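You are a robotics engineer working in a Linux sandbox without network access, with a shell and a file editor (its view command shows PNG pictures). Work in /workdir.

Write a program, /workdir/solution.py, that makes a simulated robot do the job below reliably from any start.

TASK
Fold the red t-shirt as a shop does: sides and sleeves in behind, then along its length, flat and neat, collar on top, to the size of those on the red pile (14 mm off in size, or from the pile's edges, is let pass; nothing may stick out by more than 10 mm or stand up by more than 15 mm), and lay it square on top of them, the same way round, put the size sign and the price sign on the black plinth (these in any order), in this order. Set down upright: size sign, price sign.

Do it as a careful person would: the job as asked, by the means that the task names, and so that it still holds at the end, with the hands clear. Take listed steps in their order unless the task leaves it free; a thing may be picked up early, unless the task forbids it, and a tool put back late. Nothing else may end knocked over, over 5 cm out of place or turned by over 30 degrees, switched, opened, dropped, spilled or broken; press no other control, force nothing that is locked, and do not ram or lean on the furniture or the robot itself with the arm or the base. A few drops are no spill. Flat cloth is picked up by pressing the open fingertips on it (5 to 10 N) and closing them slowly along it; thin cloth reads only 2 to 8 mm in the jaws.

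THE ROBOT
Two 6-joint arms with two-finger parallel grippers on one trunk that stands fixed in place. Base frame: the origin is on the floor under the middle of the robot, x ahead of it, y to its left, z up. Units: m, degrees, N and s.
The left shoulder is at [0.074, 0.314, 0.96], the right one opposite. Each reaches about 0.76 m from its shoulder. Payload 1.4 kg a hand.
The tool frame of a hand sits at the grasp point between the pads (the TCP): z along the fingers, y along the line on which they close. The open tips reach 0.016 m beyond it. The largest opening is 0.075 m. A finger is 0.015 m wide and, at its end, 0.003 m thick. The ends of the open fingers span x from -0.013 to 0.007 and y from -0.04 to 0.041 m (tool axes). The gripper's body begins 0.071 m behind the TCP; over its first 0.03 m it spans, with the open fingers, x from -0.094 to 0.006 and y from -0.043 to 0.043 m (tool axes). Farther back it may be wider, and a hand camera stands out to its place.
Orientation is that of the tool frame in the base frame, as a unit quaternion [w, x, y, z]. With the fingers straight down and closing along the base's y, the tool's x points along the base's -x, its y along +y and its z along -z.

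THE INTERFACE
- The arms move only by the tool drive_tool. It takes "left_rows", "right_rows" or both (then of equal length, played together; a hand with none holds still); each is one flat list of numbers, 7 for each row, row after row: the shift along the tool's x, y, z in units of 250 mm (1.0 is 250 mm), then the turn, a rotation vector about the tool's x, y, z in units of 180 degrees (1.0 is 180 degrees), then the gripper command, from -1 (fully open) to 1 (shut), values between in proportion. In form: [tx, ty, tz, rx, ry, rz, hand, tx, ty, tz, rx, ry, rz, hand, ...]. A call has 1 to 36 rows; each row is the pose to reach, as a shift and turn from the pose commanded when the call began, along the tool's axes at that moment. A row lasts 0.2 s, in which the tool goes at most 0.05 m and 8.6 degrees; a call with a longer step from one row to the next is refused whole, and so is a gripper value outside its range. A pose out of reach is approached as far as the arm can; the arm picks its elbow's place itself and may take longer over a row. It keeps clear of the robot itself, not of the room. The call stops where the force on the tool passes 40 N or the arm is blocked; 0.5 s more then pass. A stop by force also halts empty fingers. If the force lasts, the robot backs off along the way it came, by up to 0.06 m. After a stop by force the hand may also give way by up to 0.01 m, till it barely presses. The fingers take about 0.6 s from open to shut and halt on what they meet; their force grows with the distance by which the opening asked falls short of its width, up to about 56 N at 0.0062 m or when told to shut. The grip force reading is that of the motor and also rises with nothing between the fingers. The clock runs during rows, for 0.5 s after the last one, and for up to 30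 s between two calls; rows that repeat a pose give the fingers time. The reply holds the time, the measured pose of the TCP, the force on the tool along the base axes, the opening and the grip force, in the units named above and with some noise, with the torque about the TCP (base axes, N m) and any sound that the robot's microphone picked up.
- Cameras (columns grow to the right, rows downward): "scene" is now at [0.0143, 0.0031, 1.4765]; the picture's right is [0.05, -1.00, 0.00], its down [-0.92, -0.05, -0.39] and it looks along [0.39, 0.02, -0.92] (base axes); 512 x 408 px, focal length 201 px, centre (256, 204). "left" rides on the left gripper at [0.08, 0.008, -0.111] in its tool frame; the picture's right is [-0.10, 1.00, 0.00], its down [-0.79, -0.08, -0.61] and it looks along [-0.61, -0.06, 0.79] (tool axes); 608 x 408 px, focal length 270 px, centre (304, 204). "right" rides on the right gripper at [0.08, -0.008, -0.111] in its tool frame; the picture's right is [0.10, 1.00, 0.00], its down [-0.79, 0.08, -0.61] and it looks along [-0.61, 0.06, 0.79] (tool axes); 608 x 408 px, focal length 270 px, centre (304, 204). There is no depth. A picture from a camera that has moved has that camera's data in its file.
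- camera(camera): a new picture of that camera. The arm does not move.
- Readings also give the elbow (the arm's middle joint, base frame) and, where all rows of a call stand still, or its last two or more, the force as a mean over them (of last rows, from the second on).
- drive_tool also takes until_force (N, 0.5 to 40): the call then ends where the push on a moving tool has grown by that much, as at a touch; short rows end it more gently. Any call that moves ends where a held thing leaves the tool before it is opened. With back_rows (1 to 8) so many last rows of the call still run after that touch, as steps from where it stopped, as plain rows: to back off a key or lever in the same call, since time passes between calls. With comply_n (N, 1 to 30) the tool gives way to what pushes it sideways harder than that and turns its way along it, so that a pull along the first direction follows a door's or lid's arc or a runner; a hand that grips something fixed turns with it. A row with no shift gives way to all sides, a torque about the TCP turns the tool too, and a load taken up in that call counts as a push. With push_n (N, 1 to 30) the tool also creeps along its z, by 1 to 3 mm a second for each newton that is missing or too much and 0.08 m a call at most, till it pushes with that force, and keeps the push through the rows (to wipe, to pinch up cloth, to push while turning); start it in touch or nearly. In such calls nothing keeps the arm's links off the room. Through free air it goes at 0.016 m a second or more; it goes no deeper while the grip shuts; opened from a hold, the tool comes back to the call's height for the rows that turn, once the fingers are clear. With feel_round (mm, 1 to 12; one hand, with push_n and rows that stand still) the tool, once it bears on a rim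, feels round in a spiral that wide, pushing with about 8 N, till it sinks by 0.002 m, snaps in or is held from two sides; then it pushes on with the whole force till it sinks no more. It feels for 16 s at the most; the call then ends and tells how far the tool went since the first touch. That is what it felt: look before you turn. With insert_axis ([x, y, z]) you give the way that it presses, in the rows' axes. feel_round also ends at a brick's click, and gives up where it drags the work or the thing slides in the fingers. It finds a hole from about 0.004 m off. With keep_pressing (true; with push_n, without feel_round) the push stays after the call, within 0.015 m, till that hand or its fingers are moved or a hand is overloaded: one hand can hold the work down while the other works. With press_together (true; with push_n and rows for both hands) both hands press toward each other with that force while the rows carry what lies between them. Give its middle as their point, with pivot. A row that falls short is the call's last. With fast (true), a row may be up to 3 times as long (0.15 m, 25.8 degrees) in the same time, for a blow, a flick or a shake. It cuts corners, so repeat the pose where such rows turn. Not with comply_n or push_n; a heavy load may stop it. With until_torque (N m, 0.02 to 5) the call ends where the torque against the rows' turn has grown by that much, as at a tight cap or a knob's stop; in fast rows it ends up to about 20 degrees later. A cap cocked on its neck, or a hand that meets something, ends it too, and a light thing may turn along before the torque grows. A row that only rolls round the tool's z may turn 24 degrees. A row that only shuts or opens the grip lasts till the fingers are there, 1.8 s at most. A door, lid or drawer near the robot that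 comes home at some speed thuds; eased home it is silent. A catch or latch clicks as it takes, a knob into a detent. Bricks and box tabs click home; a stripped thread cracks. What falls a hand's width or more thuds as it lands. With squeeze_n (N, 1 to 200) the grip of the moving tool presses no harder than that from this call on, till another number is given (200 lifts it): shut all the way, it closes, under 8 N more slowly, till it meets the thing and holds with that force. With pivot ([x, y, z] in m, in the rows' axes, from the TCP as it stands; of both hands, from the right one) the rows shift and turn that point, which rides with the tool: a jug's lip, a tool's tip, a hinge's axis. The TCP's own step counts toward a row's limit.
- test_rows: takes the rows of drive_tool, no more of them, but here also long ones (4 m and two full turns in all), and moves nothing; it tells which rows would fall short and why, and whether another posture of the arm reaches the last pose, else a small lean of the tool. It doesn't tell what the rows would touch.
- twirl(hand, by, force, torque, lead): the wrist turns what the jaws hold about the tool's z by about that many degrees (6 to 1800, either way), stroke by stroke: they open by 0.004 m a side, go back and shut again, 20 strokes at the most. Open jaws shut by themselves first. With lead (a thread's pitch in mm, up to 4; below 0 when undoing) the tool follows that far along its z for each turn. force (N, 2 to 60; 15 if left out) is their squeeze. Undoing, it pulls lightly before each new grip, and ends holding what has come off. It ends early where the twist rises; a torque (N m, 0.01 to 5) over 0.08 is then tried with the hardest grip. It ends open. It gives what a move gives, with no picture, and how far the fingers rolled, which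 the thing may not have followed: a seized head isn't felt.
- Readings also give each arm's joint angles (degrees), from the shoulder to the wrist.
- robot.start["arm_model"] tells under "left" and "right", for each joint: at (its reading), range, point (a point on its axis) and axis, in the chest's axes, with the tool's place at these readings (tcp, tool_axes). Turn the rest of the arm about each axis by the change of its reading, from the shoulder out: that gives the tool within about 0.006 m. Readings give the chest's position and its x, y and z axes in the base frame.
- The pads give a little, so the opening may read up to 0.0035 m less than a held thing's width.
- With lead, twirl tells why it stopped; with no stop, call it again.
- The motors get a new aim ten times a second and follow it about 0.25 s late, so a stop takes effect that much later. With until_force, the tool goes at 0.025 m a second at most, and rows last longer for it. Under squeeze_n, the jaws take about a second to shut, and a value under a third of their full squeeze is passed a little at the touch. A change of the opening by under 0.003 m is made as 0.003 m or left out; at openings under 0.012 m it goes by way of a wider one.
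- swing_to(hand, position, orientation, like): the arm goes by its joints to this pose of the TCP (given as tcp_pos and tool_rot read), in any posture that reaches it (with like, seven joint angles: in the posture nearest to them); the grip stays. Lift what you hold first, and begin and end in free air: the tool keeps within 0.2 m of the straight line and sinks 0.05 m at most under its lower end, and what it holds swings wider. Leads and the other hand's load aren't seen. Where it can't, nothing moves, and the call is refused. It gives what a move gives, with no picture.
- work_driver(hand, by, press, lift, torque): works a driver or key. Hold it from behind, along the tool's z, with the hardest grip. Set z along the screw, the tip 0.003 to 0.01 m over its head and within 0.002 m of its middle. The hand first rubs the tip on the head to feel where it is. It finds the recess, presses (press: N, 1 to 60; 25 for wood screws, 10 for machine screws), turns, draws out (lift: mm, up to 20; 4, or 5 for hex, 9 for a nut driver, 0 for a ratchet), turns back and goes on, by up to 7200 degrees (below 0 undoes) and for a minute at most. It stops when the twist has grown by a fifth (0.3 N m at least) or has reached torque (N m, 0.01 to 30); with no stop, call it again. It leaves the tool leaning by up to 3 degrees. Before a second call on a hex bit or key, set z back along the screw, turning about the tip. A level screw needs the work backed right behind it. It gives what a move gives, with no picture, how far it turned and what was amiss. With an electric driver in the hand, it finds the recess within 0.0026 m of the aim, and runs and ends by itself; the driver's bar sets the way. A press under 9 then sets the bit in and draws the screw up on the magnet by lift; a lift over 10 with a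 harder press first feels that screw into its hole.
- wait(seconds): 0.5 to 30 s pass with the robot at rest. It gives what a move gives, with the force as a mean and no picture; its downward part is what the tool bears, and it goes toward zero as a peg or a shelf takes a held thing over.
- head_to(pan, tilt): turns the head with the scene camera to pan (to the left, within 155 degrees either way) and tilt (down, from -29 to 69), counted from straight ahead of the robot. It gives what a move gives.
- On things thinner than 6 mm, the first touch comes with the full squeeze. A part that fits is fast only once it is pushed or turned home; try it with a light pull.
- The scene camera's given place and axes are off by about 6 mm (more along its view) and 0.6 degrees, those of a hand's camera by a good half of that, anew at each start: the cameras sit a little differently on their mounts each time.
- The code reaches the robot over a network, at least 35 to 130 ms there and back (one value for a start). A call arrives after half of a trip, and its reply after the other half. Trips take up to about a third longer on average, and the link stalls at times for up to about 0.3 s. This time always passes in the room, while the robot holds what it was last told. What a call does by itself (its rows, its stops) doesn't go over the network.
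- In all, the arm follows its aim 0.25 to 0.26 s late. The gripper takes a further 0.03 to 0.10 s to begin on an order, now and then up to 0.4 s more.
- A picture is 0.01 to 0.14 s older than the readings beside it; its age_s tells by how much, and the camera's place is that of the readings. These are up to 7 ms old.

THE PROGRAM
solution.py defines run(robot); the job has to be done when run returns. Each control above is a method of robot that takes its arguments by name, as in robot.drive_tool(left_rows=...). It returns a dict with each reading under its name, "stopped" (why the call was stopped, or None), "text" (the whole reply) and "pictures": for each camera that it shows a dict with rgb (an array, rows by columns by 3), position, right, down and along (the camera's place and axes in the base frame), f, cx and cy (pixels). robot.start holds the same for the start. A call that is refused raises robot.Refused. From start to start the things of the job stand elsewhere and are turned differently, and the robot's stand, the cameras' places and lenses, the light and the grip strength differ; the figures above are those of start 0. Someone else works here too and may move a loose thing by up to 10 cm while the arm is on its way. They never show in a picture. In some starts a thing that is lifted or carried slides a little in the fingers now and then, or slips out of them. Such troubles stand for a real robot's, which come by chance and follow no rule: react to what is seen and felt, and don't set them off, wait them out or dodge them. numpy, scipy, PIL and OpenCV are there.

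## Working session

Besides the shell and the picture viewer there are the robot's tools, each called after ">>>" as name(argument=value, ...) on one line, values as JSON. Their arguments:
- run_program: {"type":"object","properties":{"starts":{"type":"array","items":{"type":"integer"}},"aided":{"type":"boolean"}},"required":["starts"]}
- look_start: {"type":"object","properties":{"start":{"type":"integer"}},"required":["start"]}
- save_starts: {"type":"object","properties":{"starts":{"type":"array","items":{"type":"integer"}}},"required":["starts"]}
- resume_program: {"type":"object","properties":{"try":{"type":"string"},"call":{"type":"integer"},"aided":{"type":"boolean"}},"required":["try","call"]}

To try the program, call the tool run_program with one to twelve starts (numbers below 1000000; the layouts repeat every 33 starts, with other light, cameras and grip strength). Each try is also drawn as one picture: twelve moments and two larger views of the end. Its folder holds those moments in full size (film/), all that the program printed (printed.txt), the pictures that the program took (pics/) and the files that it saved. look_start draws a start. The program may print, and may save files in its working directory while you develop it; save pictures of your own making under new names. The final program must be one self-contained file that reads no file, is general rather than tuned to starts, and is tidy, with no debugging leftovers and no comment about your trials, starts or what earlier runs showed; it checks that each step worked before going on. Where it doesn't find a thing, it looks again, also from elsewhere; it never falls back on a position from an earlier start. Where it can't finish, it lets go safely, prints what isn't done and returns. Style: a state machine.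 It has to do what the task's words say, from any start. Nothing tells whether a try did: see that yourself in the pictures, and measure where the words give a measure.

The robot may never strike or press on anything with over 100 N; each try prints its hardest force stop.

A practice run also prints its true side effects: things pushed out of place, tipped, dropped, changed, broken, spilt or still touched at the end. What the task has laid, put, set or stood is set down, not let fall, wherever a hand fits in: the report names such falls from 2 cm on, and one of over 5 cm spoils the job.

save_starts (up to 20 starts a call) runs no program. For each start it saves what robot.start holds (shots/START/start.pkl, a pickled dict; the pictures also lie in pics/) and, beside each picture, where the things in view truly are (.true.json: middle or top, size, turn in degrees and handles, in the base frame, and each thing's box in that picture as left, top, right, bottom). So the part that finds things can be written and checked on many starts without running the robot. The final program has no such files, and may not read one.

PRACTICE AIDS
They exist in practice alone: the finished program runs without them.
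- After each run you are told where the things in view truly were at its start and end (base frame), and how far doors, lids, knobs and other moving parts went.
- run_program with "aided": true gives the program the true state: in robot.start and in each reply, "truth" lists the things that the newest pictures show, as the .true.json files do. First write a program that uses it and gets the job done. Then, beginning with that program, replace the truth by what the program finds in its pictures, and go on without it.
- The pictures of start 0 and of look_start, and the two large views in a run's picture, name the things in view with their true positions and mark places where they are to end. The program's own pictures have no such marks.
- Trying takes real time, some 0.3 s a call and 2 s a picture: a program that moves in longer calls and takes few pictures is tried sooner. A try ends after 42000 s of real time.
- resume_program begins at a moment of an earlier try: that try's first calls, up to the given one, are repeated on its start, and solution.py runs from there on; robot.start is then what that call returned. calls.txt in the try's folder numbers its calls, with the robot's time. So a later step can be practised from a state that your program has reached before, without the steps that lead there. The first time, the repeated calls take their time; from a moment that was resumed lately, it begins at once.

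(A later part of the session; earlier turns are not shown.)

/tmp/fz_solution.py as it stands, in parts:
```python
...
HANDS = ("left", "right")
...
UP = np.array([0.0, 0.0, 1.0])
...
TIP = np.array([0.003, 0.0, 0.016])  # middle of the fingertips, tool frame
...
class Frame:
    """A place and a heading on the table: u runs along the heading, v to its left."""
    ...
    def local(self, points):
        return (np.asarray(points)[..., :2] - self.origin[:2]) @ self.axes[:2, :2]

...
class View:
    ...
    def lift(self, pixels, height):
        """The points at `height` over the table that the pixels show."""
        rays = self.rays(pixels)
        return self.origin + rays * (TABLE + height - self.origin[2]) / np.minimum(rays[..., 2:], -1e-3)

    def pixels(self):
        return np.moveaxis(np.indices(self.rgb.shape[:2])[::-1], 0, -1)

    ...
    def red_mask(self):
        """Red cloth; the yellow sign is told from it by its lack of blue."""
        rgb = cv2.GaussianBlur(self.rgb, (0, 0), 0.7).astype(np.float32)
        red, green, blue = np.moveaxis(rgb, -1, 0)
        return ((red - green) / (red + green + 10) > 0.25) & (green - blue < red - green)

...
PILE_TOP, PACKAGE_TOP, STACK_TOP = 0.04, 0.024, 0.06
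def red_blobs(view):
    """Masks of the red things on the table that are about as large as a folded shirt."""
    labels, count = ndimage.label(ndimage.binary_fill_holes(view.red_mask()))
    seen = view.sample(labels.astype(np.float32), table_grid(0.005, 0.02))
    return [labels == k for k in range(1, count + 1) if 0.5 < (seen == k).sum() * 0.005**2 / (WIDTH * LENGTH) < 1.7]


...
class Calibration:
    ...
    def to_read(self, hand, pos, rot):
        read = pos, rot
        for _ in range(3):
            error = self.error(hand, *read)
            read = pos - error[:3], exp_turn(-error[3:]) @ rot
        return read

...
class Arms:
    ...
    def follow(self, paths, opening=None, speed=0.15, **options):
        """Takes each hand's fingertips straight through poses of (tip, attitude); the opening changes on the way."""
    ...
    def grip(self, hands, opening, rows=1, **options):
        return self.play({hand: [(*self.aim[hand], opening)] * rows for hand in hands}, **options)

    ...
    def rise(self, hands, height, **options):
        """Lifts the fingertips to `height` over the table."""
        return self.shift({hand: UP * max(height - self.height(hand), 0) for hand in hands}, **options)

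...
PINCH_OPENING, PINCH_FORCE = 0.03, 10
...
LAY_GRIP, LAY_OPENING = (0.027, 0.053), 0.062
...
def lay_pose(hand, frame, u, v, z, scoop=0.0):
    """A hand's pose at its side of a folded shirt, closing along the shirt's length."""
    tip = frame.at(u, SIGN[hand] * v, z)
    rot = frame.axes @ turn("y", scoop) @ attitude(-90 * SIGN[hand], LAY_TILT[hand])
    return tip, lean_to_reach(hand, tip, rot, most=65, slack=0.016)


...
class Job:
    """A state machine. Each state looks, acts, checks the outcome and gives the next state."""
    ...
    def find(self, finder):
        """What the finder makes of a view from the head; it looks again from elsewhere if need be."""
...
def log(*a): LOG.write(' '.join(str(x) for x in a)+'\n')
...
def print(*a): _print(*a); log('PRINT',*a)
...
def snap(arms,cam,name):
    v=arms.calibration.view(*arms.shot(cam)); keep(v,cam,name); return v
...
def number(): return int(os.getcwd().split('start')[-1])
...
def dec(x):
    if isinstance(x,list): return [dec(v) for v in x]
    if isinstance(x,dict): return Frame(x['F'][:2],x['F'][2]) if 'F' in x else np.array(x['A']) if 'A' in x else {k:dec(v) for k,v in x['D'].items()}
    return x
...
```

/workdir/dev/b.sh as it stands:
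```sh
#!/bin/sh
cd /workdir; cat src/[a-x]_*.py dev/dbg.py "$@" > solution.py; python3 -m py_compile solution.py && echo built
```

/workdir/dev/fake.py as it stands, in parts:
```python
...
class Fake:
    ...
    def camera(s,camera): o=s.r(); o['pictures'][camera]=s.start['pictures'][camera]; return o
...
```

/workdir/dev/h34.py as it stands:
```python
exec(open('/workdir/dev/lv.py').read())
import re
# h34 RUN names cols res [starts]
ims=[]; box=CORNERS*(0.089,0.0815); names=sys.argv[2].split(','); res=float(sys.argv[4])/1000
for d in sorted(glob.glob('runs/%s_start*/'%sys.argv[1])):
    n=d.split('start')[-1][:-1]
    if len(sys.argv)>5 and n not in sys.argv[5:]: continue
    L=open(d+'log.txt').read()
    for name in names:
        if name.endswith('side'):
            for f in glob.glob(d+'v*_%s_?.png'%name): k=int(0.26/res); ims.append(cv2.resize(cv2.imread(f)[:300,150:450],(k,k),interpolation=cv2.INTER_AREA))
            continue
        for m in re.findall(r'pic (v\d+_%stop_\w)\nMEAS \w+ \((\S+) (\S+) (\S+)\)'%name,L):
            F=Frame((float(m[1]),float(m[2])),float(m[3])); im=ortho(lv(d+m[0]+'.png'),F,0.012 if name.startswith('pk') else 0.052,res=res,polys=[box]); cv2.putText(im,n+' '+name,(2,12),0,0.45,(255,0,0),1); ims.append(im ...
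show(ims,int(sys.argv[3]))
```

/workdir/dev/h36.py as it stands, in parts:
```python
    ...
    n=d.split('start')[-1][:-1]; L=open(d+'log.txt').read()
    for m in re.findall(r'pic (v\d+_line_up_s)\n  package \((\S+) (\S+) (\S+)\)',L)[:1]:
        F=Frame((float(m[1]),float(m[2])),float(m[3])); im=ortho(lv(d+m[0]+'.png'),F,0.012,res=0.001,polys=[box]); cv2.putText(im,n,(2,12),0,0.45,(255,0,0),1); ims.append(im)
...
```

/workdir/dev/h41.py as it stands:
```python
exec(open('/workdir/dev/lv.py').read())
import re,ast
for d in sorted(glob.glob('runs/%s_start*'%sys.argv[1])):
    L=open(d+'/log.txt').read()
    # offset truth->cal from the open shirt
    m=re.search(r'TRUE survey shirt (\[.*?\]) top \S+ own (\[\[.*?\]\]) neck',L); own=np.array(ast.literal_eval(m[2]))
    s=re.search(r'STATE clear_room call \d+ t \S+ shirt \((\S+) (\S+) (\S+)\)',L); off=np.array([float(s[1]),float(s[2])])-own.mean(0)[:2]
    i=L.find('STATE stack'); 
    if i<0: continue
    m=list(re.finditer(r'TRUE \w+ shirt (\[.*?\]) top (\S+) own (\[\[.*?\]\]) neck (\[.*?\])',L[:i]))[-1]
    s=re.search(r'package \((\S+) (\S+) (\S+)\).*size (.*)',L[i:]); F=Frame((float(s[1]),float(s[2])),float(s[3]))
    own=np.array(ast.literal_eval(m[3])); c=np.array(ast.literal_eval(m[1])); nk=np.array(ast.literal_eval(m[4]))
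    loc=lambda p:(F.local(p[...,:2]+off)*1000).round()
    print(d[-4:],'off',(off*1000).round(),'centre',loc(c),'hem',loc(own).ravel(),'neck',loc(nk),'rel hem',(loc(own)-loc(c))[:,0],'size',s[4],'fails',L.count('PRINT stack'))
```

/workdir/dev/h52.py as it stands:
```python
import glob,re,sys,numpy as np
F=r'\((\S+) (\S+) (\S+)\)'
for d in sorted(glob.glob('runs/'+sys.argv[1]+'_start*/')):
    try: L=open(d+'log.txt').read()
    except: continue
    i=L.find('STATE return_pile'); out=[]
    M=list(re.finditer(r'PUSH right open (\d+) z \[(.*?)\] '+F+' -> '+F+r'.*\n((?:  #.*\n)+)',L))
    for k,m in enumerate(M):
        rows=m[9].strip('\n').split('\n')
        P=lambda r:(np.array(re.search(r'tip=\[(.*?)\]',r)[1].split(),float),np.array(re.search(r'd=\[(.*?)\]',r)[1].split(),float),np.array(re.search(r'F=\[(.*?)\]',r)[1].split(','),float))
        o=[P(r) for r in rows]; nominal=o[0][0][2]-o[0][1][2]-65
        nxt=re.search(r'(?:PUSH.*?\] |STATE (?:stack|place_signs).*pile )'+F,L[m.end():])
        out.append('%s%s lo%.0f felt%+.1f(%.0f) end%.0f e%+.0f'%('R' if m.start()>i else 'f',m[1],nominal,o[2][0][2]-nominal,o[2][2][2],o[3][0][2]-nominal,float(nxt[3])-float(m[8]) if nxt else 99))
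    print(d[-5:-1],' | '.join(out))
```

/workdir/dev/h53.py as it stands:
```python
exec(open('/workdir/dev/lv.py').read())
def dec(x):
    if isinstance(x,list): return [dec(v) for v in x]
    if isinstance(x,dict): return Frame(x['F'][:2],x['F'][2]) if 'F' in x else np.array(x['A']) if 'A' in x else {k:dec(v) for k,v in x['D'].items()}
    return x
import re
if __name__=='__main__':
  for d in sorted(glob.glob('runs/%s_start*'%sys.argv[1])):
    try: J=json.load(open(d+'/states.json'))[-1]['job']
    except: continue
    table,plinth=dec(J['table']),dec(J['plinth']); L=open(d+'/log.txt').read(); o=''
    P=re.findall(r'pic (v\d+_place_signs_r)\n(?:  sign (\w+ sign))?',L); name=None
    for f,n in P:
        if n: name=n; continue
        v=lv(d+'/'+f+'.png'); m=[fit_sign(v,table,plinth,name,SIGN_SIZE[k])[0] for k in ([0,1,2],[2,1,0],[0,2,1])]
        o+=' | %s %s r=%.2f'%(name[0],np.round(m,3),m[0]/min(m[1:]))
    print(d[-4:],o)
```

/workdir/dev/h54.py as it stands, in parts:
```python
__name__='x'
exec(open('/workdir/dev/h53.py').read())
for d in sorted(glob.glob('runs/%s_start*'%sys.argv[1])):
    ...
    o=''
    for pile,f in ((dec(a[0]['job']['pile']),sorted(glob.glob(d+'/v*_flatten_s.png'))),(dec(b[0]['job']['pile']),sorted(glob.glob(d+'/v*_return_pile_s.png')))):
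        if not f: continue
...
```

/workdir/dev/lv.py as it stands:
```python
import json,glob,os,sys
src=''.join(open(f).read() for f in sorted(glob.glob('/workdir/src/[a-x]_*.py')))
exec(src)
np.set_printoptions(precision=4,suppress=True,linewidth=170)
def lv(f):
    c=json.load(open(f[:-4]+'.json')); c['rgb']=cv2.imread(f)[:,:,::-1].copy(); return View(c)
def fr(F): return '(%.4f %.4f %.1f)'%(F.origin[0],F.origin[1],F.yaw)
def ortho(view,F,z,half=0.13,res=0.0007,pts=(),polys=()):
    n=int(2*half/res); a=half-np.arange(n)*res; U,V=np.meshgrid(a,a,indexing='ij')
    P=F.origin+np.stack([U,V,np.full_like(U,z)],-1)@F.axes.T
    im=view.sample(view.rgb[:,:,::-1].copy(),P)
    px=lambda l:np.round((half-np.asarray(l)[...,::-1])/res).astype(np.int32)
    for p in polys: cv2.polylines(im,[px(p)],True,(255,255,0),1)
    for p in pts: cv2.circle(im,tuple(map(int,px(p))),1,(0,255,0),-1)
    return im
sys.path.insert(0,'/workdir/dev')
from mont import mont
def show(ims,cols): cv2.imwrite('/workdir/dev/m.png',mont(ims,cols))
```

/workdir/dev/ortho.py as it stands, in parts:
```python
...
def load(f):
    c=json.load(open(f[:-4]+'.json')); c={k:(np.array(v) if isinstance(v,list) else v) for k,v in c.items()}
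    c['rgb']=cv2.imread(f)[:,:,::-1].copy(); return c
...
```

```bash
cd /workdir; python3 dev/h34.py 061 pk,laid,final 6 0.8; python3 dev/h52.py 061; python3 dev/h50.py 061 | head -7; python3 dev/h41.py 061; sed -n '/STATE stack/,/STATE return_pile/p' runs/061_start2251/log.txt | sed -e 's/ wall=[0-9]*//' | cut -c1-170 | head -60
```

```text
2135 f57 lo4 felt-0.6(9) end3 e+0 | f75 lo2 felt-1.0(4) end3 e+5 | f75 lo1 felt-2.1(3) end2 e+3 | R29 lo4 felt+2.8(6) end7 e-1 | R75 lo2 felt+3.1(7) end4 e-5 | R75 lo-0 felt+1.3(10) end3 e-3
2200 f75 lo0 felt+0.3(6) end3 e+5 | f75 lo-0 felt+0.7(7) end3 e+3 | f75 lo-0 felt+0.4(10) end4 e+1 | R75 lo0 felt+3.1(9) end4 e-4 | R75 lo0 felt+2.8(10) end5 e-1 | R75 lo-0 felt+3.2(13) end6 e-1
2203 f14 lo4 felt+0.4(4) end2 e+4 | f67 lo0 felt-0.6(6) end4 e-0 | R23 lo4 felt+4.9(8) end7 e+0 | R75 lo0 felt+3.0(8) end5 e-4
2230 f11 lo4 felt+1.6(4) end4 e-17 | f38 lo4 felt+1.8(5) end4 e+2 | f38 lo4 felt+1.4(6) end4 e+2 | f75 lo-0 felt+1.1(4) end3 e+4 | R57 lo4 felt+5.1(10) end7 e-0 | R73 lo0 felt+4.6(11) end6 e+4 | R75 lo-0 felt+4.6(8) end6 e-3 | R75 lo0 felt+3.6(10) end6 e-3 | R38 lo4 felt+4.3(9) end7 e-3
2244 f30 lo2 felt+0.2(4) end3 e+12 | f38 lo4 felt-0.5(4) end3 e+5 | R14 lo4 felt+4.1(7) end7 e-1
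2245 f57 lo4 felt-0.2(7) end2 e+5 | f75 lo-0 felt-0.8(4) end2 e+5 | R57 lo4 felt+3.0(9) end4 e-3 | R75 lo0 felt+2.7(9) end4 e-2
2246 f56 lo4 felt-2.0(5) end2 e-0 | f75 lo0 felt-1.8(3) end1 e+8 | R29 lo4 felt+2.9(7) end5 e+1 | R57 lo4 felt+2.4(6) end7 e-0
2247 f23 lo4 felt-1.7(1) end3 e+1 | f38 lo4 felt-3.1(2) end3 e+6 | R23 lo4 felt+1.6(6) end3 e-0 | R38 lo4 felt+1.5(4) end5 e+1
2249 f29 lo4 felt-0.8(3) end3 e+4 | f29 lo4 felt-0.8(3) end2 e+6 | R14 lo4 felt+2.6(5) end5 e-0 | R20 lo4 felt+0.9(4) end3 e-2
2250 f14 lo4 felt+0.2(3) end3 e+1 | f38 lo3 felt-0.6(2) end4 e+2 | R20 lo4 felt+3.3(5) end6 e-1 | R75 lo3 felt+2.2(8) end4 e-0
2251 f23 lo4 felt+1.0(5) end5 e+4 | f17 lo4 felt+0.3(5) end3 e-1 | f38 lo4 felt+0.1(5) end3 e+4
2253 f14 lo4 felt-0.8(5) end3 e-2 | f57 lo4 felt-1.2(2) end3 e+4 | R23 lo4 felt+2.6(8) end5 e-1 | R75 lo2 felt+2.6(8) end4 e-3
2135 3 [-28.   5.] 4 | 2200 3 [-7. -4.] 0 | 2203 2 [ 5. -1.] -12 | 2230 5 [12. -3.] -14 | 2244 1 [-15.   9.] 3 | 2245 2 [-20.  -4.] -1 | 2246 2 [-4. -2.] 1 | 2247 2 [-1.  1.] 0 | 2249 2 [6. 1.] -2 | 2250 2 [-13.  -3.] -3 | 2253 2 [-7. -4.] -8 | 
0 29 ahead const,lean,ahead,turn [-6.78 21.96 -0.28  0.07] mean -1.1 sd 9.1 -> 6.2
0 29 aside const,lean,ahead,turn [-1.72 -5.03 -0.03 -0.05] mean -2.7 sd 2.3 -> 1.9
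0 29 yaw const,lean,ahead,turn [  4.64 -11.33  -0.12   0.04] mean 2.6 sd 4.6 -> 3.1
1 24 ahead const,lean,ahead,turn [-3.93 19.55 -0.56  0.06] mean -5.6 sd 9.1 -> 3.9
1 24 aside const,lean,ahead,turn [-2.73  7.74 -0.07 -0.21] mean -1.3 sd 2.6 -> 1.6
1 24 yaw const,lean,ahead,turn [-2.49  5.23  0.08  0.16] mean -1.3 sd 1.9 -> 1.6
2135 off [13.  3.] centre [-10.  -2.] hem [ 60.  26.  62. -27.] neck [ 76. -11.] rel hem [70. 72.] size [169. 156.] fails 0
2200 off [-3.  1.] centre [-14.   1.] hem [ 43.  -2.  56. -24.] neck [64. -3.] rel hem [57. 70.] size [162. 161.] fails 0
2203 off [ 7. -4.] centre [-13.   3.] hem [ 60.  20.  62. -31.] neck [72. -4.] rel hem [73. 75.] size [181. 165.] fails 0
2230 off [-15.  -1.] centre [-14.   1.] hem [ 53.   5.  43. -24.] neck [76.  5.] rel hem [67. 57.] size [170. 166.] fails 0
2244 off [-4. -1.] centre [-10.   2.] hem [ 63.  14.  48. -26.] neck [76.  4.] rel hem [73. 58.] size [170. 167.] fails 0
2245 off [-1. -2.] centre [-11.   1.] hem [ 56.  19.  55. -26.] neck [78.  1.] rel hem [67. 66.] size [168. 164.] fails 0
2246 off [ 3. -3.] centre [-9.  0.] hem [ 64.  27.  51. -21.] neck [ 79. -10.] rel hem [73. 60.] size [174. 163.] fails 0
2247 off [-7. -2.] centre [-13.   1.] hem [ 53.  11.  46. -22.] neck [77. -3.] rel hem [66. 59.] size [174. 168.] fails 0
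2249 off [0. 3.] centre [-13.   3.] hem [52. 19. 49. -8.] neck [73. -0.] rel hem [65. 62.] size [171. 157.] fails 0
2250 off [-5. -0.] centre [-13.  -0.] hem [ 53.  16.  49. -19.] neck [76. -7.] rel hem [66. 62.] size [171. 167.] fails 0
2251 off [-4.  3.] centre [-10.   0.] hem [ 47.  14.  56. -20.] neck [79. -6.] rel hem [57. 66.] size [173. 159.] fails 0
2253 off [0. 2.] centre [-10.   0.] hem [ 51.  15.  60. -29.] neck [73. -7.] rel hem [61. 70.] size [165. 158.] fails 0
STATE stack call 203 t 420.3 shirt (0.4050 0.0744 -0.2) pile (0.5331 -0.1224 7.8)
  #204 t=428.0 l n=33 tip=[420.5 100.8 180.5] d=[-0. -1.  0.] z=[ 0.08  0.15 -0.99] F=[-6.6, 6.9, -2.8] w=75.1 gf=0.1   
  pic v35_pktop_l
MEAS pk (0.4050 0.0744 -0.2) u [-91. 123.] v [-123.   79.] size [[214. 202.]]
  #206 t=435.4 l n=33 tip=[186.4 564.6 233.3] d=[-0.  1. -1.] z=[ 0.01 -0.01 -1.  ] F=[4.2, 5.4, 2.5] w=75.1 gf=0.0   
  pic v36_stack_s
  package (0.4051 0.0744 -0.2) want (0.4050 0.0744 -0.2) size [173. 159.]
  #208 t=442.3 l n=29 tip=[463.5 128.8  50.9] d=[0. 2. 1.] z=[-0.11 -0.59 -0.8 ] F=[-4.1, 0.3, 0.9] w=61.9 gf=0.1   
  #209 t=448.7 r n=28 tip=[463.3  19.4  49.5] d=[ 0. -2. -0.] z=[-0.11  0.5  -0.86] F=[-10.9, -4.9, 0.3] w=61.7 gf=0.2   
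  #210 t=449.9 l n=3 tip=[463.7 128.7   8.7] d=[0. 2. 1.] z=[-0.11 -0.59 -0.8 ] F=[-1.0, 0.3, 2.0] w=61.9 gf=0.2   
  #210 t=449.9 r n=3 tip=[464.3  20.7   8.2] d=[ 1. -0.  0.] z=[-0.11  0.5  -0.86] F=[1.1, 1.2, 2.5] w=61.9 gf=0.1   
  #211 t=450.9 l n=2 tip=[462.4 127.9   4.5] d=[-1.  1.  5.] z=[-0.11 -0.59 -0.8 ] F=[-4.8, 1.6, 10.0] w=61.7 gf=0.0   
  #211 t=450.9 r n=2 tip=[462.9  22.1   4.8] d=[0. 1. 6.] z=[-0.11  0.51 -0.85] F=[0.9, -0.1, 9.1] w=61.6 gf=0.0   
  #212 t=451.9 l n=1 tip=[462.4 127.9   4.5] d=[-1.  1.  5.] z=[-0.11 -0.59 -0.8 ] F=[-3.3, 2.1, 11.8] w=61.9 gf=0.1   
  #212 t=451.9 r n=1 tip=[462.6  22.4   4.7] d=[-0.  1.  7.] z=[-0.11  0.51 -0.85] F=[2.5, 1.3, 11.5] w=61.6 gf=0.1   
  #213 t=454.5 l n=10 tip=[440.1 119.8   6.1] d=[ 7. -7.  7.] z=[-0.09 -0.62 -0.78] F=[3.1, 1.2, 8.0] w=8.6 gf=10.9   
  #213 t=454.5 r n=10 tip=[440.5  28.9   6.4] d=[8. 7. 8.] z=[-0.09  0.53 -0.84] F=[7.2, 0.7, 9.4] w=7.4 gf=10.9   
  #214 t=456.3 l n=6 tip=[418.4 126.7  81. ] d=[ 0. -2. -1.] z=[-0.11 -0.6  -0.8 ] F=[3.5, -1.2, -2.0] w=7.9 gf=8.1   
  #214 t=456.3 r n=6 tip=[419.4  20.8  81.3] d=[ 1.  1. -1.] z=[-0.11  0.51 -0.86] F=[7.8, 4.7, -1.8] w=7.0 gf=8.9   
  pic v37_stack_l
  pic v38_stack_r
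  #217 t=459.2 l n=9 tip=[330.6 127.8 169.2] d=[ 0. -2. -1.] z=[-0.01 -0.59 -0.81] F=[-0.3, 1.3, -1.6] w=7.9 gf=7.9   
  #217 t=459.2 r n=9 tip=[330.6  19.5 170.4] d=[ 0. -0.  0.] z=[-0.    0.5  -0.86] F=[6.2, 5.1, 0.4] w=7.0 gf=8.1   
  #218 t=462.2 l n=12 tip=[418.8 -83.9 206.4] d=[-1. -1. -1.] z=[ 0.08 -0.59 -0.8 ] F=[-0.5, 1.0, -0.7] w=7.9 gf=8.2   
  #218 t=462.2 r n=12 tip=[ 434.1 -191.4  206.9] d=[-1. -0. -0.] z=[-0.07  0.49 -0.87] F=[-7.5, 0.0, -3.5] w=7.0 gf=8.8   
  #219 t=465.9 l n=15 tip=[563.  -63.6  58.2] d=[-1. -1.  0.] z=[ 0.16 -0.64 -0.75] F=[9.8, -7.0, -1.5] w=7.9 gf=8.2   
  #219 t=465.9 r n=15 tip=[ 577.6 -170.3   57.9] d=[-2.  1. -0.] z=[ 0.    0.51 -0.86] F=[8.5, 0.6, 0.9] w=7.0 gf=8.5   
  #220 t=467.3 l n=2 tip=[563.6 -64.2  59.3] d=[-0. -2.  1.] z=[ 0.16 -0.64 -0.75] F=[-4.5, 2.1, 0.4] w=29.9 gf=0.0   
  #220 t=467.3 r n=2 tip=[ 579.5 -169.9   57.9] d=[-0.  2. -0.] z=[ 0.01  0.51 -0.86] F=[-3.6, 0.3, -0.4] w=30.1 gf=0.0   
  #221 t=469.1 l n=6 tip=[613.6 -56.1  66.6] d=[-3. -1. -1.] z=[ 0.27 -0.71 -0.65] F=[-7.6, 2.8, 0.8] w=30.1 gf=0.1   
  #221 t=469.1 r n=6 tip=[ 631.3 -163.2   68.6] d=[-1.  1.  0.] z=[ 0.17  0.55 -0.82] F=[-9.5, -1.3, 0.5] w=30.1 gf=0.1   
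  #222 t=470.2 l n=2 tip=[615.4 -56.6  97.5] d=[-1. -1. -4.] z=[ 0.28 -0.71 -0.64] F=[-3.8, 1.9, -1.8] w=29.9 gf=0.0   
  #222 t=470.2 r n=2 tip=[ 631.9 -163.5   96.6] d=[-0.  1. -3.] z=[ 0.19  0.56 -0.81] F=[-0.9, 0.0, -1.8] w=30.1 gf=0.1   
  TRUE stack shirt [0.542, -0.127, 0.792] top 0.814 own [[0.582, -0.104, 0.788], [0.593, -0.141, 0.79]] neck [0.627, -0.117, 0.754]
  TRUE stack T [0.533, -0.127, 0.77] -82.0 0
  TRUE stack B [0.534, -0.123, 0.75] -85.0 0
STATE flatten call 222 t 470.2 shirt (0.4051 0.0744 -0.2) pile (0.5331 -0.1224 7.8)
  #223 t=471.2 l n=1 tip=[615.5 -56.2  98. ] d=[-1. -1. -3.] z=[ 0.28 -0.71 -0.64] F=[2.4, -1.2, -1.6] w=45.9 gf=0.2   
  #223 t=471.2 r n=1 tip=[ 632.5 -163.3   99.5] d=[ 0.  1. -0.] z=[ 0.19  0.55 -0.81] F=[-1.7, -0.5, -1.0] w=46.1 gf=0.0   
  #224 t=474.5 l n=13 tip=[572.  -67.4  88.9] d=[-1. -1. -1.] z=[ 0.19 -0.67 -0.72] F=[1.5, -0.1, -1.8] w=45.9 gf=0.1   
  #224 t=474.5 r n=13 tip=[ 586.1 -165.6   86.6] d=[-0.  0. -3.] z=[ 0.05  0.53 -0.85] F=[2.4, 0.3, -1.4] w=46.1 gf=0.1   
  #225 t=477.8 l n=13 tip=[527.4 -64.1  87. ] d=[-1.  0. -3.] z=[ 0.1  -0.6  -0.79] F=[-8.2, 4.9, -1.3] w=45.9 gf=0.2   
  #225 t=477.8 r n=13 tip=[ 543.5 -179.1   89. ] d=[-0.  0. -1.] z=[-0.07  0.49 -0.87] F=[-4.5, -0.3, -2.2] w=46.1 gf=0.1   
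  #226 t=481.1 l n=13 tip=[477.5 -71.6  88.6] d=[-0. -0. -1.] z=[ 0.08 -0.58 -0.81] F=[-3.2, 2.1, -2.8] w=45.9 gf=0.1   
  #226 t=481.1 r n=13 tip=[ 494.2 -184.9   88.5] d=[ 1.  1. -1.] z=[-0.07  0.5  -0.86] F=[7.7, 0.5, -1.1] w=46.1 gf=0.1   
  #227 t=483.9 l n=11 tip=[503.8 -77.3  89.1] d=[-1. -1. -1.] z=[ 0.08 -0.58 -0.81] F=[-4.6, 2.2, -0.1] w=45.9 gf=0.0   
  #227 t=483.9 r n=11 tip=[ 518.3 -175.2   88. ] d=[ 0. -0. -2.] z=[-0.07  0.5  -0.86] F=[5.6, -0.4, -0.1] w=46.1 gf=0.1   
  #228 t=485.0 l n=2 tip=[503.7 -76.  139.7] d=[-1. -0. -1.] z=[ 0.09 -0.59 -0.8 ] F=[6.4, -3.8, -0.7] w=45.9 gf=0.0   
  #228 t=485.0 r n=2 tip=[ 518.9 -173.9  140.9] d=[ 1.  1. -1.] z=[-0.07  0.5  -0.86] F=[6.2, 0.1, -1.3] w=46.1 gf=0.1   
  #229 t=491.1 l n=27 tip=[189.4 564.3 233.6] d=[ 2.  1. -0.] z=[ 0.02 -0.01 -1.  ] F=[1.9, 3.6, 1.6] w=45.9 gf=0.1   
  #230 t=497.6 r n=29 tip=[ 190.8 -576.   235.8] d=[ 1. -0.  1.] z=[ 0.02 -0.06 -1.  ] F=[-1.6, 5.2, -2.7] w=46.1 gf=0.1   
  pic v39_flatten_s
  TRUE flatten shirt [0.542, -0.128, 0.79] top 0.808 own [[0.582, -0.104, 0.788], [0.593, -0.141, 0.79]] neck [0.628, -0.116, 0.754]
STATE return_pile call 231 t 497.6 shirt (0.4051 0.0744 -0.2) pile (0.5331 -0.1224 7.8)
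```

View /workdir/dev/m.png

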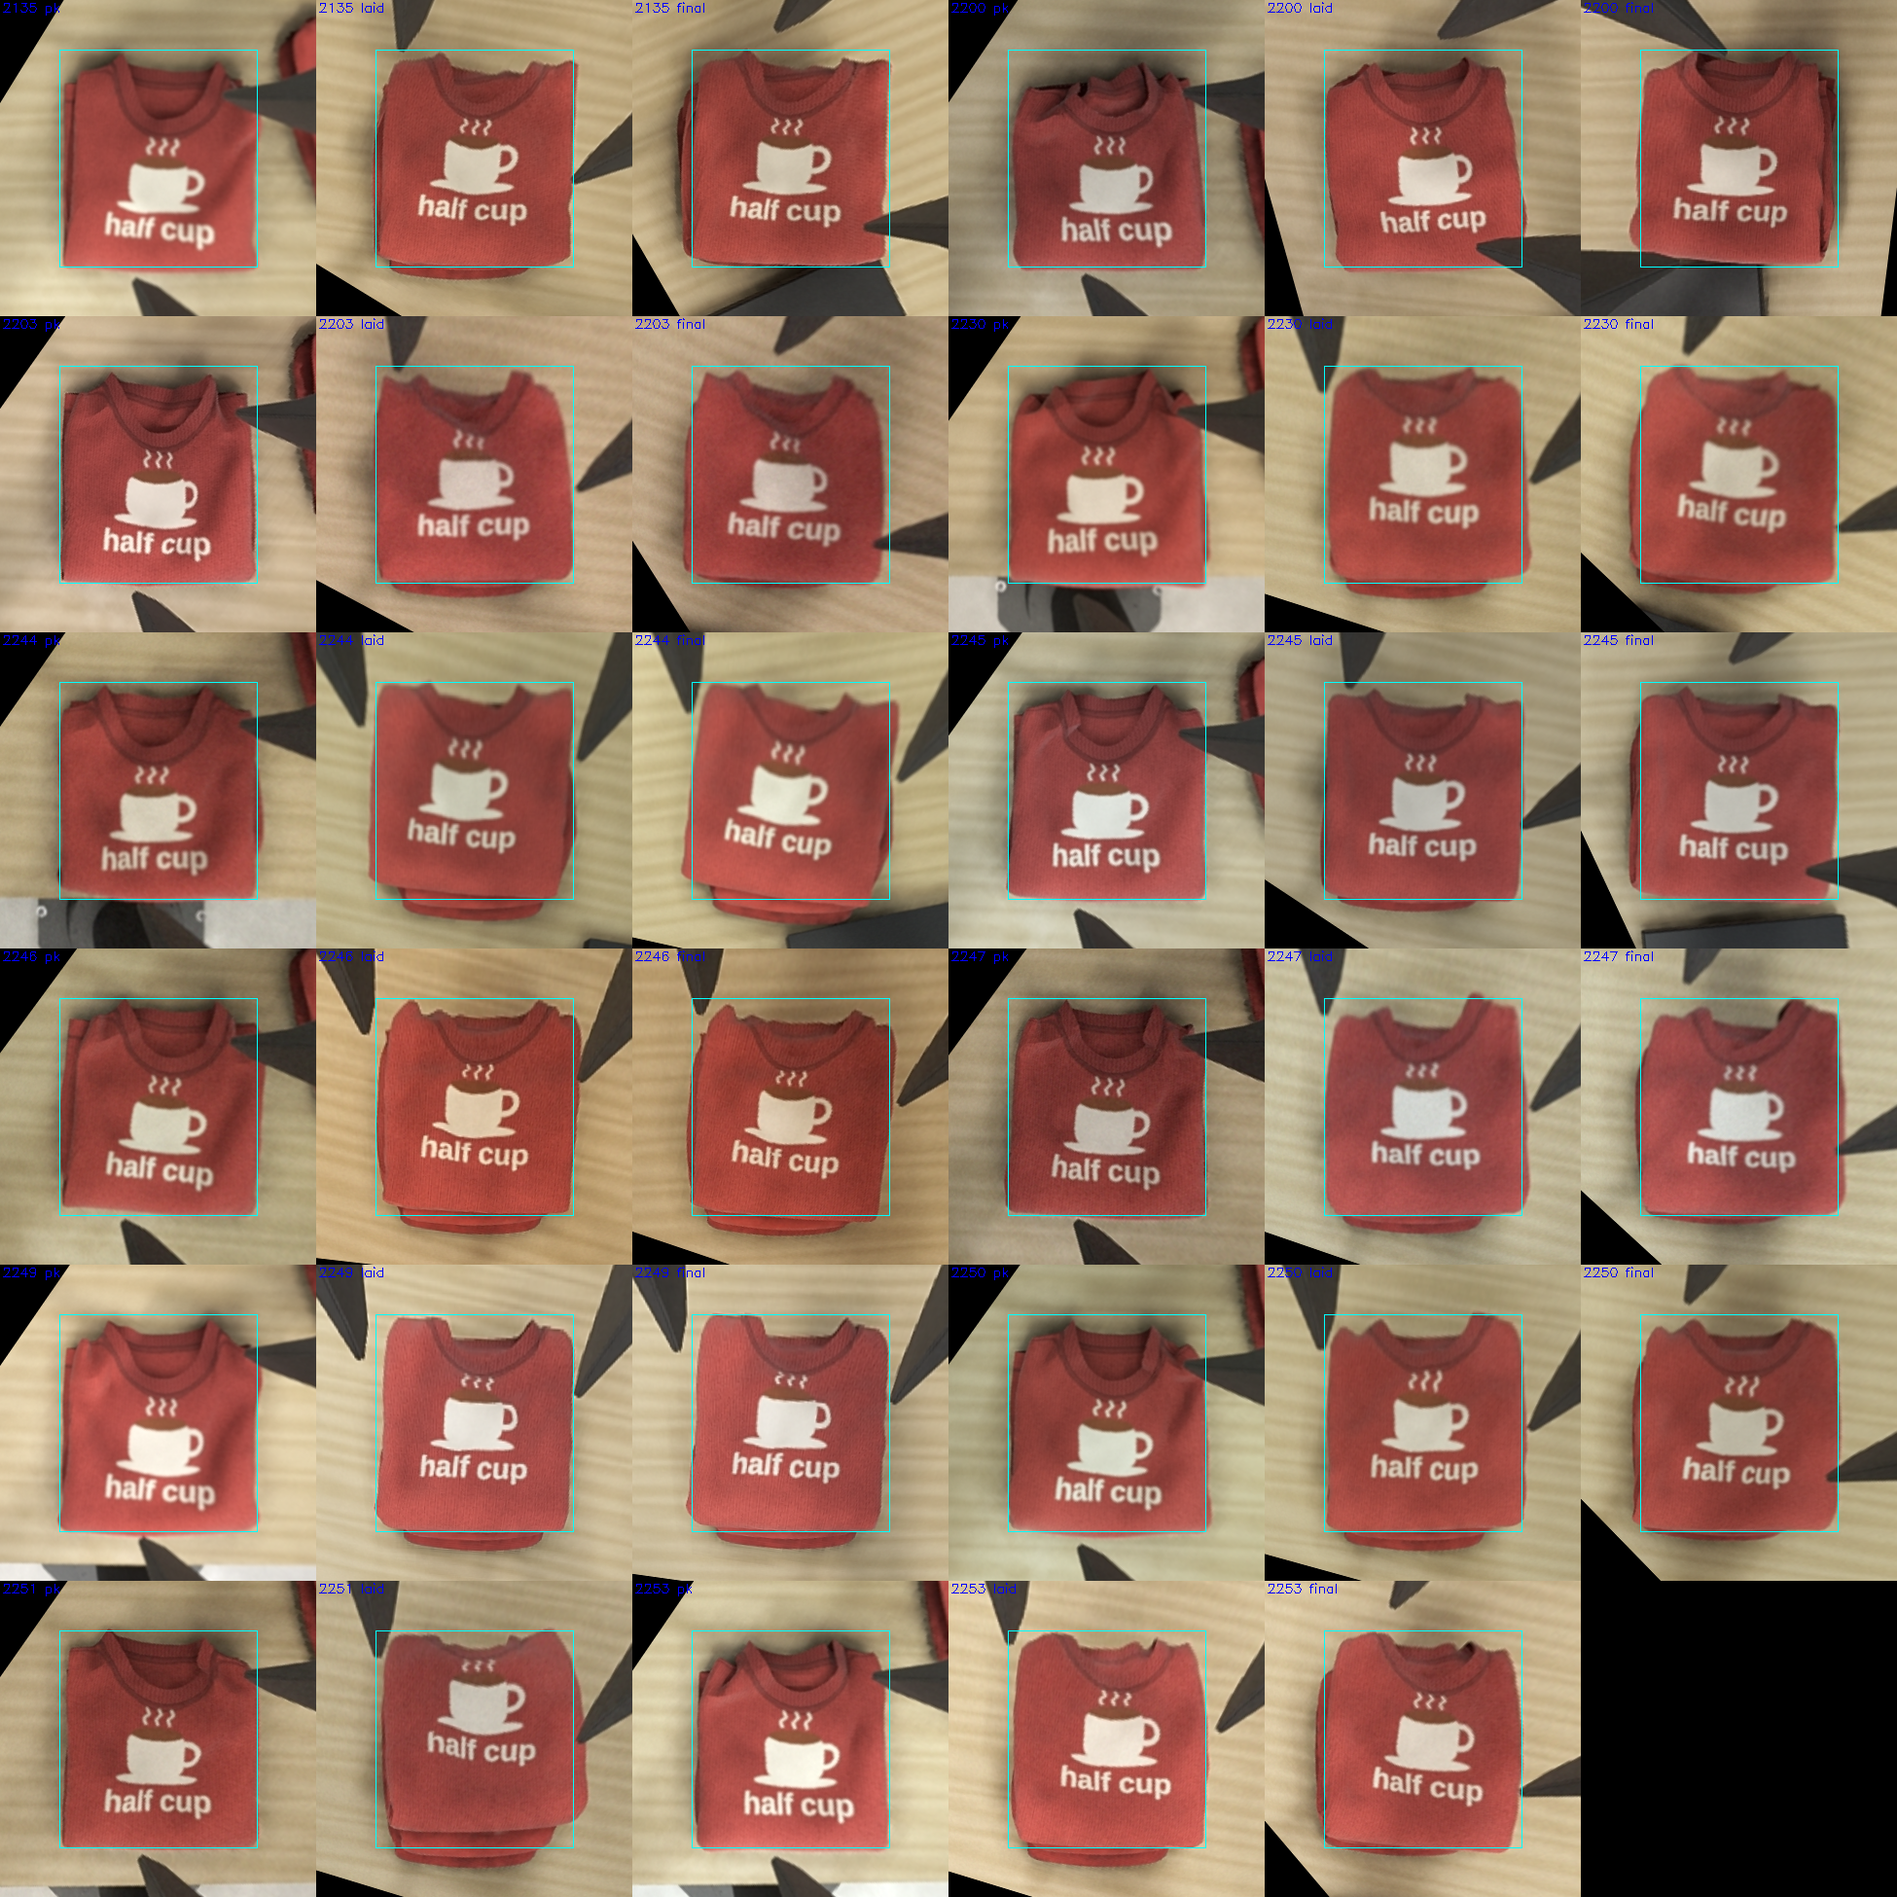

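```bash
cd /workdir; cat > dev/h55.py <<'E'
__name__='x'
exec(open('/workdir/dev/h53.py').read())
import ast
R=[]
for d in sorted(sum((glob.glob('runs/%s_start*'%a) for a in sys.argv[1:]),[])):
    try: L=open(d+'/log.txt').read()
    except: continue
    j=L.find('STATE flatten'); i=L.rfind('STATE stack',0,j)
    if j<0: continue
    rows=[r for r in L[i:j].split('\n') if r.startswith('  #')]
    P=lambda r:(np.array(re.search(r'tip=\[(.*?)\]',r)[1].split(),float),np.array(re.search(r'z=\[(.*?)\]',r)[1].split(),float),float(re.search(r' w=(\S+)',r)[1]))
    o=[P(r) for r in rows[-8:]]
    pin=[P(r) for r in rows if ' n=10 ' in r and P(r)[0][2]<15][-2:]
    m=re.search(r'pile \((\S+) (\S+) (\S+)\)',L[j:]); pile=Frame((float(m[1]),float(m[2])),float(m[3]))
    m=re.search(r'package \((\S+) (\S+) (\S+)\)',L[i:]); pk=Frame((float(m[1]),float(m[2])),float(m[3]))
    T=re.findall(r'TRUE stack T (\[.*?\]) (\S+)',L)[-1]; T=Frame(ast.literal_eval(T[0]),float(T[1])+90)
    s=re.search(r'TRUE flatten shirt (\[.*?\]) top (\S+) own (\[\[.*?\]\]) neck (\[.*?\])',L); neck=np.array(ast.literal_eval(s[4])); c=np.array(ast.literal_eval(s[1]))
    v=lv(sorted(glob.glob(d+'/v*_flatten_s.png')+glob.glob(d+'/v*_return_pile_s.png'))[0]); b=[b for b in red_blobs(v)][0]
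    pr=pile.local(v.lift(v.pixels()[b&~v.red_mask()],STACK_TOP).mean(0))*1000
    print(d[5:8],d[-4:],'pinchz %4.1f %4.1f'%(pin[0][0][2],pin[1][0][2]),'held %2.0f %2.0f'%tuple(1000*pk.local(p[0]/1000)[0] for p in pin),'w %4.1f %4.1f'%(o[0][2],o[1][2]),'rel %4.1f %4.1f end %4.1f %4.1f'%tuple(o[k][0][2] for k in (2,3,4,5)),'cos %.2f'%-o[4][1][2],'| mid %3.0f neck %3.0f z %3.0f print %3.0f top %s'%(T.local(c)[0]*1000,T.local(neck)[0]*1000,neck[2]*1000-780,pr[0],s[2]))
E
python3 dev/h55.py 056 060 061
```

```text
056 2188 pinchz  5.7  4.8 held 35 36 w  7.6  7.7 rel 59.6 58.3 end 68.1 69.6 cos 0.63 | mid  -5 neck  80 z   2 print -20 top 0.808
056 2189 pinchz  6.9  6.0 held 35 36 w  5.6  6.0 rel 57.4 57.2 end 67.6 67.7 cos 0.63 | mid  -4 neck  79 z   4 print -14 top 0.81
056 2190 pinchz  6.6  5.5 held 33 34 w  5.3  5.5 rel 61.8 58.0 end 66.6 64.6 cos 0.79 | mid  -1 neck  86 z   2 print -11 top 0.807
056 2193 pinchz  5.4  5.1 held 34 35 w  5.8  7.5 rel 58.1 58.9 end 64.5 64.4 cos 0.81 | mid -11 neck  77 z   2 print -22 top 0.811
056 2195 pinchz  4.7  5.0 held 35 34 w  7.6  7.1 rel 58.6 59.1 end 68.4 70.9 cos 0.55 | mid  -5 neck  81 z   2 print -16 top 0.808
056 2196 pinchz  6.7  5.0 held 33 35 w  6.2  8.4 rel 58.6 57.8 end 65.7 65.8 cos 0.77 | mid  -1 neck  92 z   0 print -11 top 0.808
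056 2199 pinchz  4.5  8.1 held 34 33 w  7.3  5.5 rel 59.0 57.4 end 66.5 66.9 cos 0.75 | mid  -9 neck  79 z   2 print -21 top 0.807
056 2200 pinchz  4.0  5.4 held 36 34 w  4.8  5.5 rel 59.3 58.7 end 65.1 64.3 cos 0.81 | mid  -9 neck  79 z   2 print -20 top 0.806
056 2202 pinchz  4.6  7.1 held 34 34 w  8.0  7.1 rel 57.4 59.3 end 66.7 66.8 cos 0.71 | mid  -5 neck  80 z   2 print -16 top 0.807
056 2203 pinchz  4.4  7.1 held 36 33 w  7.0  5.0 rel 58.7 58.1 end 66.7 65.7 cos 0.77 | mid  -8 neck  76 z   2 print -16 top 0.813
056 2206 pinchz  4.5  4.7 held 34 36 w  7.2  5.4 rel 57.2 56.2 end 67.3 69.8 cos 0.61 | mid  -2 neck  79 z   2 print -16 top 0.808
060 2215 pinchz  4.8  6.2 held 35 33 w  4.6  7.8 rel 57.4 57.2 end 70.8 68.5 cos 0.52 | mid -16 neck  70 z   4 print -25 top 0.811
060 2219 pinchz  5.1  5.4 held 33 36 w  5.9  5.4 rel 59.9 58.1 end 65.4 65.8 cos 0.77 | mid  -3 neck  68 z   2 print -11 top 0.807
060 2224 pinchz  5.8  6.8 held 34 35 w  8.0  5.3 rel 58.4 57.0 end 70.3 71.8 cos 0.59 | mid  -3 neck  81 z   7 print -23 top 0.807
060 2225 pinchz  5.3  6.5 held 32 36 w  5.1  5.9 rel 60.1 60.4 end 66.7 69.6 cos 0.72 | mid  -5 neck  82 z   6 print -22 top 0.807
060 2230 pinchz  5.4  7.5 held 35 36 w  7.2  5.4 rel 56.2 58.2 end 65.9 65.2 cos 0.74 | mid -14 neck  77 z   2 print -22 top 0.809
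060 2231 pinchz  5.2  5.3 held 35 34 w  5.5  6.2 rel 59.7 56.4 end 70.5 70.6 cos 0.49 | mid  -4 neck  84 z   2 print -15 top 0.807
060 2233 pinchz  3.3  5.3 held 34 34 w  7.5  4.4 rel 59.2 60.1 end 64.4 66.2 cos 0.81 | mid  -9 neck  77 z   2 print -19 top 0.809
060 2234 pinchz  4.5  5.5 held 33 35 w  7.7  4.6 rel 60.7 58.4 end 65.5 63.9 cos 0.81 | mid -11 neck  77 z   3 print -25 top 0.816
060 2236 pinchz  5.0  6.0 held 35 33 w  8.1  5.6 rel 58.5 60.1 end 65.7 63.7 cos 0.79 | mid   0 neck  95 z  -6 print  -4 top 0.81
060 2237 pinchz  3.9  6.2 held 33 35 w  6.2  6.6 rel 58.7 59.5 end 64.5 63.9 cos 0.81 | mid  -8 neck  79 z   2 print -22 top 0.81
060 2240 pinchz  5.6  5.4 held 35 33 w  7.3  7.8 rel 59.1 59.0 end 64.8 65.7 cos 0.81 | mid  -6 neck  83 z   2 print -17 top 0.811
060 2242 pinchz  5.9  5.6 held 36 36 w  6.0  5.8 rel 57.8 56.6 end 64.3 66.1 cos 0.75 | mid  -7 neck  82 z   2 print -20 top 0.806
061 2135 pinchz  4.9  3.7 held 34 34 w  5.9  6.1 rel 60.0 58.8 end 65.0 64.1 cos 0.81 | mid  -8 neck  78 z   2 print -23 top 0.805
061 2200 pinchz  3.5  5.0 held 34 34 w  4.8  5.1 rel 60.0 57.4 end 64.7 65.4 cos 0.81 | mid -16 neck  73 z   2 print -25 top 0.814
061 2203 pinchz  3.2  6.3 held 33 35 w  7.3  7.0 rel 58.0 58.8 end 65.5 66.1 cos 0.78 | mid -10 neck  75 z   2 print -22 top 0.807
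061 2230 pinchz  5.6  7.4 held 34 32 w  5.4  5.5 rel 58.3 56.6 end 65.5 64.3 cos 0.77 | mid  -6 neck  90 z  -2 print -11 top 0.807
061 2244 pinchz  6.2  5.8 held 34 35 w  7.5  7.7 rel 60.5 57.2 end 68.7 69.6 cos 0.64 | mid  -2 neck  81 z   2 print -17 top 0.806
061 2245 pinchz  5.7  6.3 held 33 36 w  6.3  5.5 rel 59.1 57.6 end 65.1 63.5 cos 0.80 | mid  -9 neck  79 z   2 print -24 top 0.808
061 2246 pinchz  6.3  4.7 held 36 35 w  7.4  4.8 rel 59.5 57.0 end 65.3 67.0 cos 0.77 | mid  -0 neck  89 z   2 print -17 top 0.81
061 2247 pinchz  6.3  3.6 held 36 34 w  6.4  5.4 rel 56.5 57.9 end 67.6 68.2 cos 0.69 | mid  -8 neck  78 z   2 print -20 top 0.808
061 2249 pinchz  5.7  5.0 held 35 35 w  6.2  4.4 rel 58.7 58.8 end 68.7 71.0 cos 0.60 | mid  -8 neck  81 z   2 print -19 top 0.807
061 2250 pinchz  4.1  5.4 held 34 36 w  5.3  4.8 rel 55.5 59.7 end 65.0 67.0 cos 0.68 | mid  -6 neck  83 z   2 print -18 top 0.807
061 2251 pinchz  6.1  6.4 held 35 36 w  7.9  7.0 rel 59.3 57.9 end 66.6 68.6 cos 0.65 | mid   9 neck  96 z -26 print nan top 0.808
061 2253 pinchz  4.6  6.0 held 34 35 w  5.4  5.8 rel 59.2 58.1 end 67.6 66.4 cos 0.70 | mid  -9 neck  84 z   2 print -17 top 0.809/workdir/dev/h55.py:19: RuntimeWarning: Mean of empty slice.
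  pr=pile.local(v.lift(v.pixels()[b&~v.red_mask()],STACK_TOP).mean(0))*1000
numpy/_core/_methods.py:136: RuntimeWarning: invalid value encountered in divide
  ret = um.true_divide(
```

```bash
cd /workdir; sed -n '121,200p' dev/dbg.py; sed -n '215,224p' runs/061_start2251/calls.txt | cut -c1-150; ls runs/061_start2135/*place_signs_r.png; python3 dev/h53.py 061
```

```text
Job.locate_sign=_locate
_ms=move_sign
def move_sign(arms,sign,grip,goal,route):
    log('  MOVE',grip.hand,'heading',grip.heading,'tilt',grip.tilt,fr(sign.frame),'->',fr(goal.frame),len(route)); return _ms(arms,sign,grip,goal,route)
_pp=plan_push
def plan_push(pile,goal,stances,blocks):
    push,(h,o,p)=r=_pp(pile,goal,stances,blocks); truths('fetch_pile'); log('  PUSH',h,'open %.0f'%(o*1000),'z',p[2][1][:,2].round(2),fr(push.start),'->',fr(push.end),'goal',fr(goal),'offset %.0f'%(push.offset*1000)); return r
def setup(job): pass
def run(robot):
    job=Job(robot); t=robot.start['t']
    if t>1:
        for f in sorted(glob.glob('/workdir/runs/*_start%d/states.json'%number()),reverse=True):
            s=[s for s in json.load(open(f)) if abs(s['t']-t)<0.06]
            if s: break
        s=s[0]; log('resumed',f,s['state']); job.__dict__.update({k:dec(v) for k,v in s['job'].items()}); job.arms.calibration.__dict__.update(dec(s['cal']))
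        job.arms.aim={h:tuple(p) for h,p in dec(s['aim']).items()}; job.arms.opening=s['opening']; FIRST[0]=s['state']; NC[0]=s['call']+1
    setup(job)
    try: job.run()
    except Stop: pass
    except Exception: log('CRASH',traceback.format_exc()); _print('CRASH')
    log('END t',LT[0])
def stereo(arms,F,name,hand='right',z=0.045):
    overhead(arms,hand,F.at(0,0,z),0.27); log('STEREO',name,fr(F),z); snap(arms,hand,name+'A')
    t,r=arms.target(hand); d=unit((arm_base(hand)-t)*(1,1,0))
    arms.move(hand,t+0.05*d); arms.robot.wait(seconds=0.5); snap(arms,hand,name+'B')
    log('TOP',name,TRUTH.get('red t-shirt',{}).get('top_z'),TRUTH.get('red t-shirt',{}).get('centre'))
215 456.5 s camera
216 456.6 s camera
217 459.2 s drive_tool
218 462.2 s drive_tool
219 465.9 s drive_tool
220 467.3 s drive_tool
221 469.1 s drive_tool
222 470.2 s drive_tool
223 471.2 s drive_tool
224 474.5 s drive_tool
runs/061_start2135/v49_place_signs_r.png
runs/061_start2135/v50_place_signs_r.png
runs/061_start2135/v56_place_signs_r.png
runs/061_start2135/v57_place_signs_r.png
2135  | p [0.007 0.008 0.25 ] r=0.83 | s [0.25  0.25  0.152] r=1.64
2200  | s [0.096 0.115 0.25 ] r=0.84 | p [0.04  0.026 0.25 ] r=1.56
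2203  | s [0.076 0.073 0.25 ] r=1.03 | p [0.007 0.009 0.25 ] r=0.77
2230  | p [0.008 0.009 0.25 ] r=0.88 | s [0.177 0.208 0.25 ] r=0.85
2244  | s [0.075 0.079 0.25 ] r=0.95 | p [0.007 0.011 0.25 ] r=0.65
2245  | s [0.118 0.118 0.25 ] r=1.00 | p [0.006 0.013 0.25 ] r=0.48
2246  | p [0.01  0.015 0.25 ] r=0.67 | s [0.05  0.076 0.25 ] r=0.66
2247  | p [0.008 0.01  0.25 ] r=0.82 | s [0.25 0.25 0.25] r=1.00
2249  | p [0.007 0.012 0.25 ] r=0.54 | s [0.105 0.131 0.25 ] r=0.80
2250  | p [0.005 0.015 0.25 ] r=0.32 | s [0.094 0.131 0.25 ] r=0.72
2251 
2253  | p [0.006 0.009 0.25 ] r=0.75 | s [0.142 0.174 0.25 ] r=0.81
```

```bash
cd /workdir; cat > dev/e31.py <<'E'
def resume_lay(robot):
    job=Job(robot); t=robot.start['t']; a=job.arms
    for f in sorted(glob.glob('/workdir/runs/*_start%d/states.json'%number()),reverse=True):
        s=[s for s in json.load(open(f)) if s['state']=='flatten' and 3<s['t']-t<6]
        if s: break
    s=s[0]; job.__dict__.update({k:dec(v) for k,v in s['job'].items()}); a.calibration.__dict__.update(dec(s['cal']))
    held={h:0.035 for h in HANDS}
    for h in HANDS:
        tip,rot=lay_pose(h,job.pile,held[h]+0.004,LAY_GRIP[1]+0.002,PILE_TOP+0.018); a.aim[h]=a.calibration.to_read(h,tip-rot@TIP,rot); a.opening[h]=0
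    return job,held
def tr(job,tag):
    job.arms.robot.camera(camera='scene'); t=TRUTH['red t-shirt']; P=job.pile
    log('RES',tag,'mid',(P.local(t['centre'])*1000).round(),'neck',(P.local(t['neck'])*1000).round(),t['neck'][2],'top',t['top_z'],'hem',(P.local(t['own_corners'][:2])*1000).round().ravel())
def run(robot):
    job,held=resume_lay(robot); arms=job.arms; pile=job.pile; v=LAY_GRIP[1]+0.002
    def pics(n):
        for h in HANDS: snap(arms,h,n)
        tr(job,n)
    pics('held')
    arms.grip(HANDS, PINCH_OPENING, 2); pics('open')
    for f in (1/3,2/3,1):
        ends = {hand: lay_pose(hand, pile, u + 0.004+0.053*f, v, PILE_TOP + 0.018+0.006*f) for hand, u in held.items()}
        arms.follow({hand: [(tip + f*UP * abs(rot[2, 1]) * PINCH_OPENING / 2, rot)] for hand, (tip, rot) in ends.items()},speed=0.05)
        pics('b%d'%(f*3))
    arms.rise(HANDS, PILE_TOP + 0.06); pics('up')
E
dev/b.sh dev/e31.py
```

```text
built
```

>>> resume_program(try="061_start2251", call=219, aided=true)

```text
start 2251: the program ran to its end; ended at 476 s after 24 calls; force stops 0; side effects: tee pile was pushed out of place; picture: runs/062_start2251/film.png
truly, at the start (base frame, m): red t-shirt middle [0.538, -0.023, 0.742], its own corners (two of the hem, then the upper outer ends) [[0.35, -0.15, 0.742], [0.364, 0.119, 0.744], [0.635, 0.181, 0.743], [0.616, -0.236, 0.743]], the middle of its top edge [0.698, -0.031, 0.742], 100% lying open; size sign middle [0.366, 0.262, 0.761], turned 30.0 degrees; black plinth top [0.365, -0.44, 0.755], turned -90.0 degrees; price sign middle [0.405, 0.138, 0.761], turned 33.0 degrees; folded red t-shirt middle [0.583, -0.371, 0.77], turned -101.0 degrees; folded red t-shirt middle [0.58, -0.375, 0.75], turned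 -103.0 degrees
truly, at the end (base frame, m): red t-shirt middle [0.538, -0.128, 0.792], its own corners (two of the hem, then the upper outer ends) [[0.583, -0.105, 0.788], [0.593, -0.141, 0.79], [0.553, -0.091, 0.797], [0.56, -0.163, 0.789]], the middle of its top edge [0.629, -0.123, 0.765], 29% lying open; price sign middle [0.489, 0.385, 0.761], turned -1.0 degrees; folded red t-shirt middle [0.533, -0.126, 0.77], turned -82.0 degrees; folded red t-shirt middle [0.534, -0.123, 0.75], turned -85.0 degrees
```

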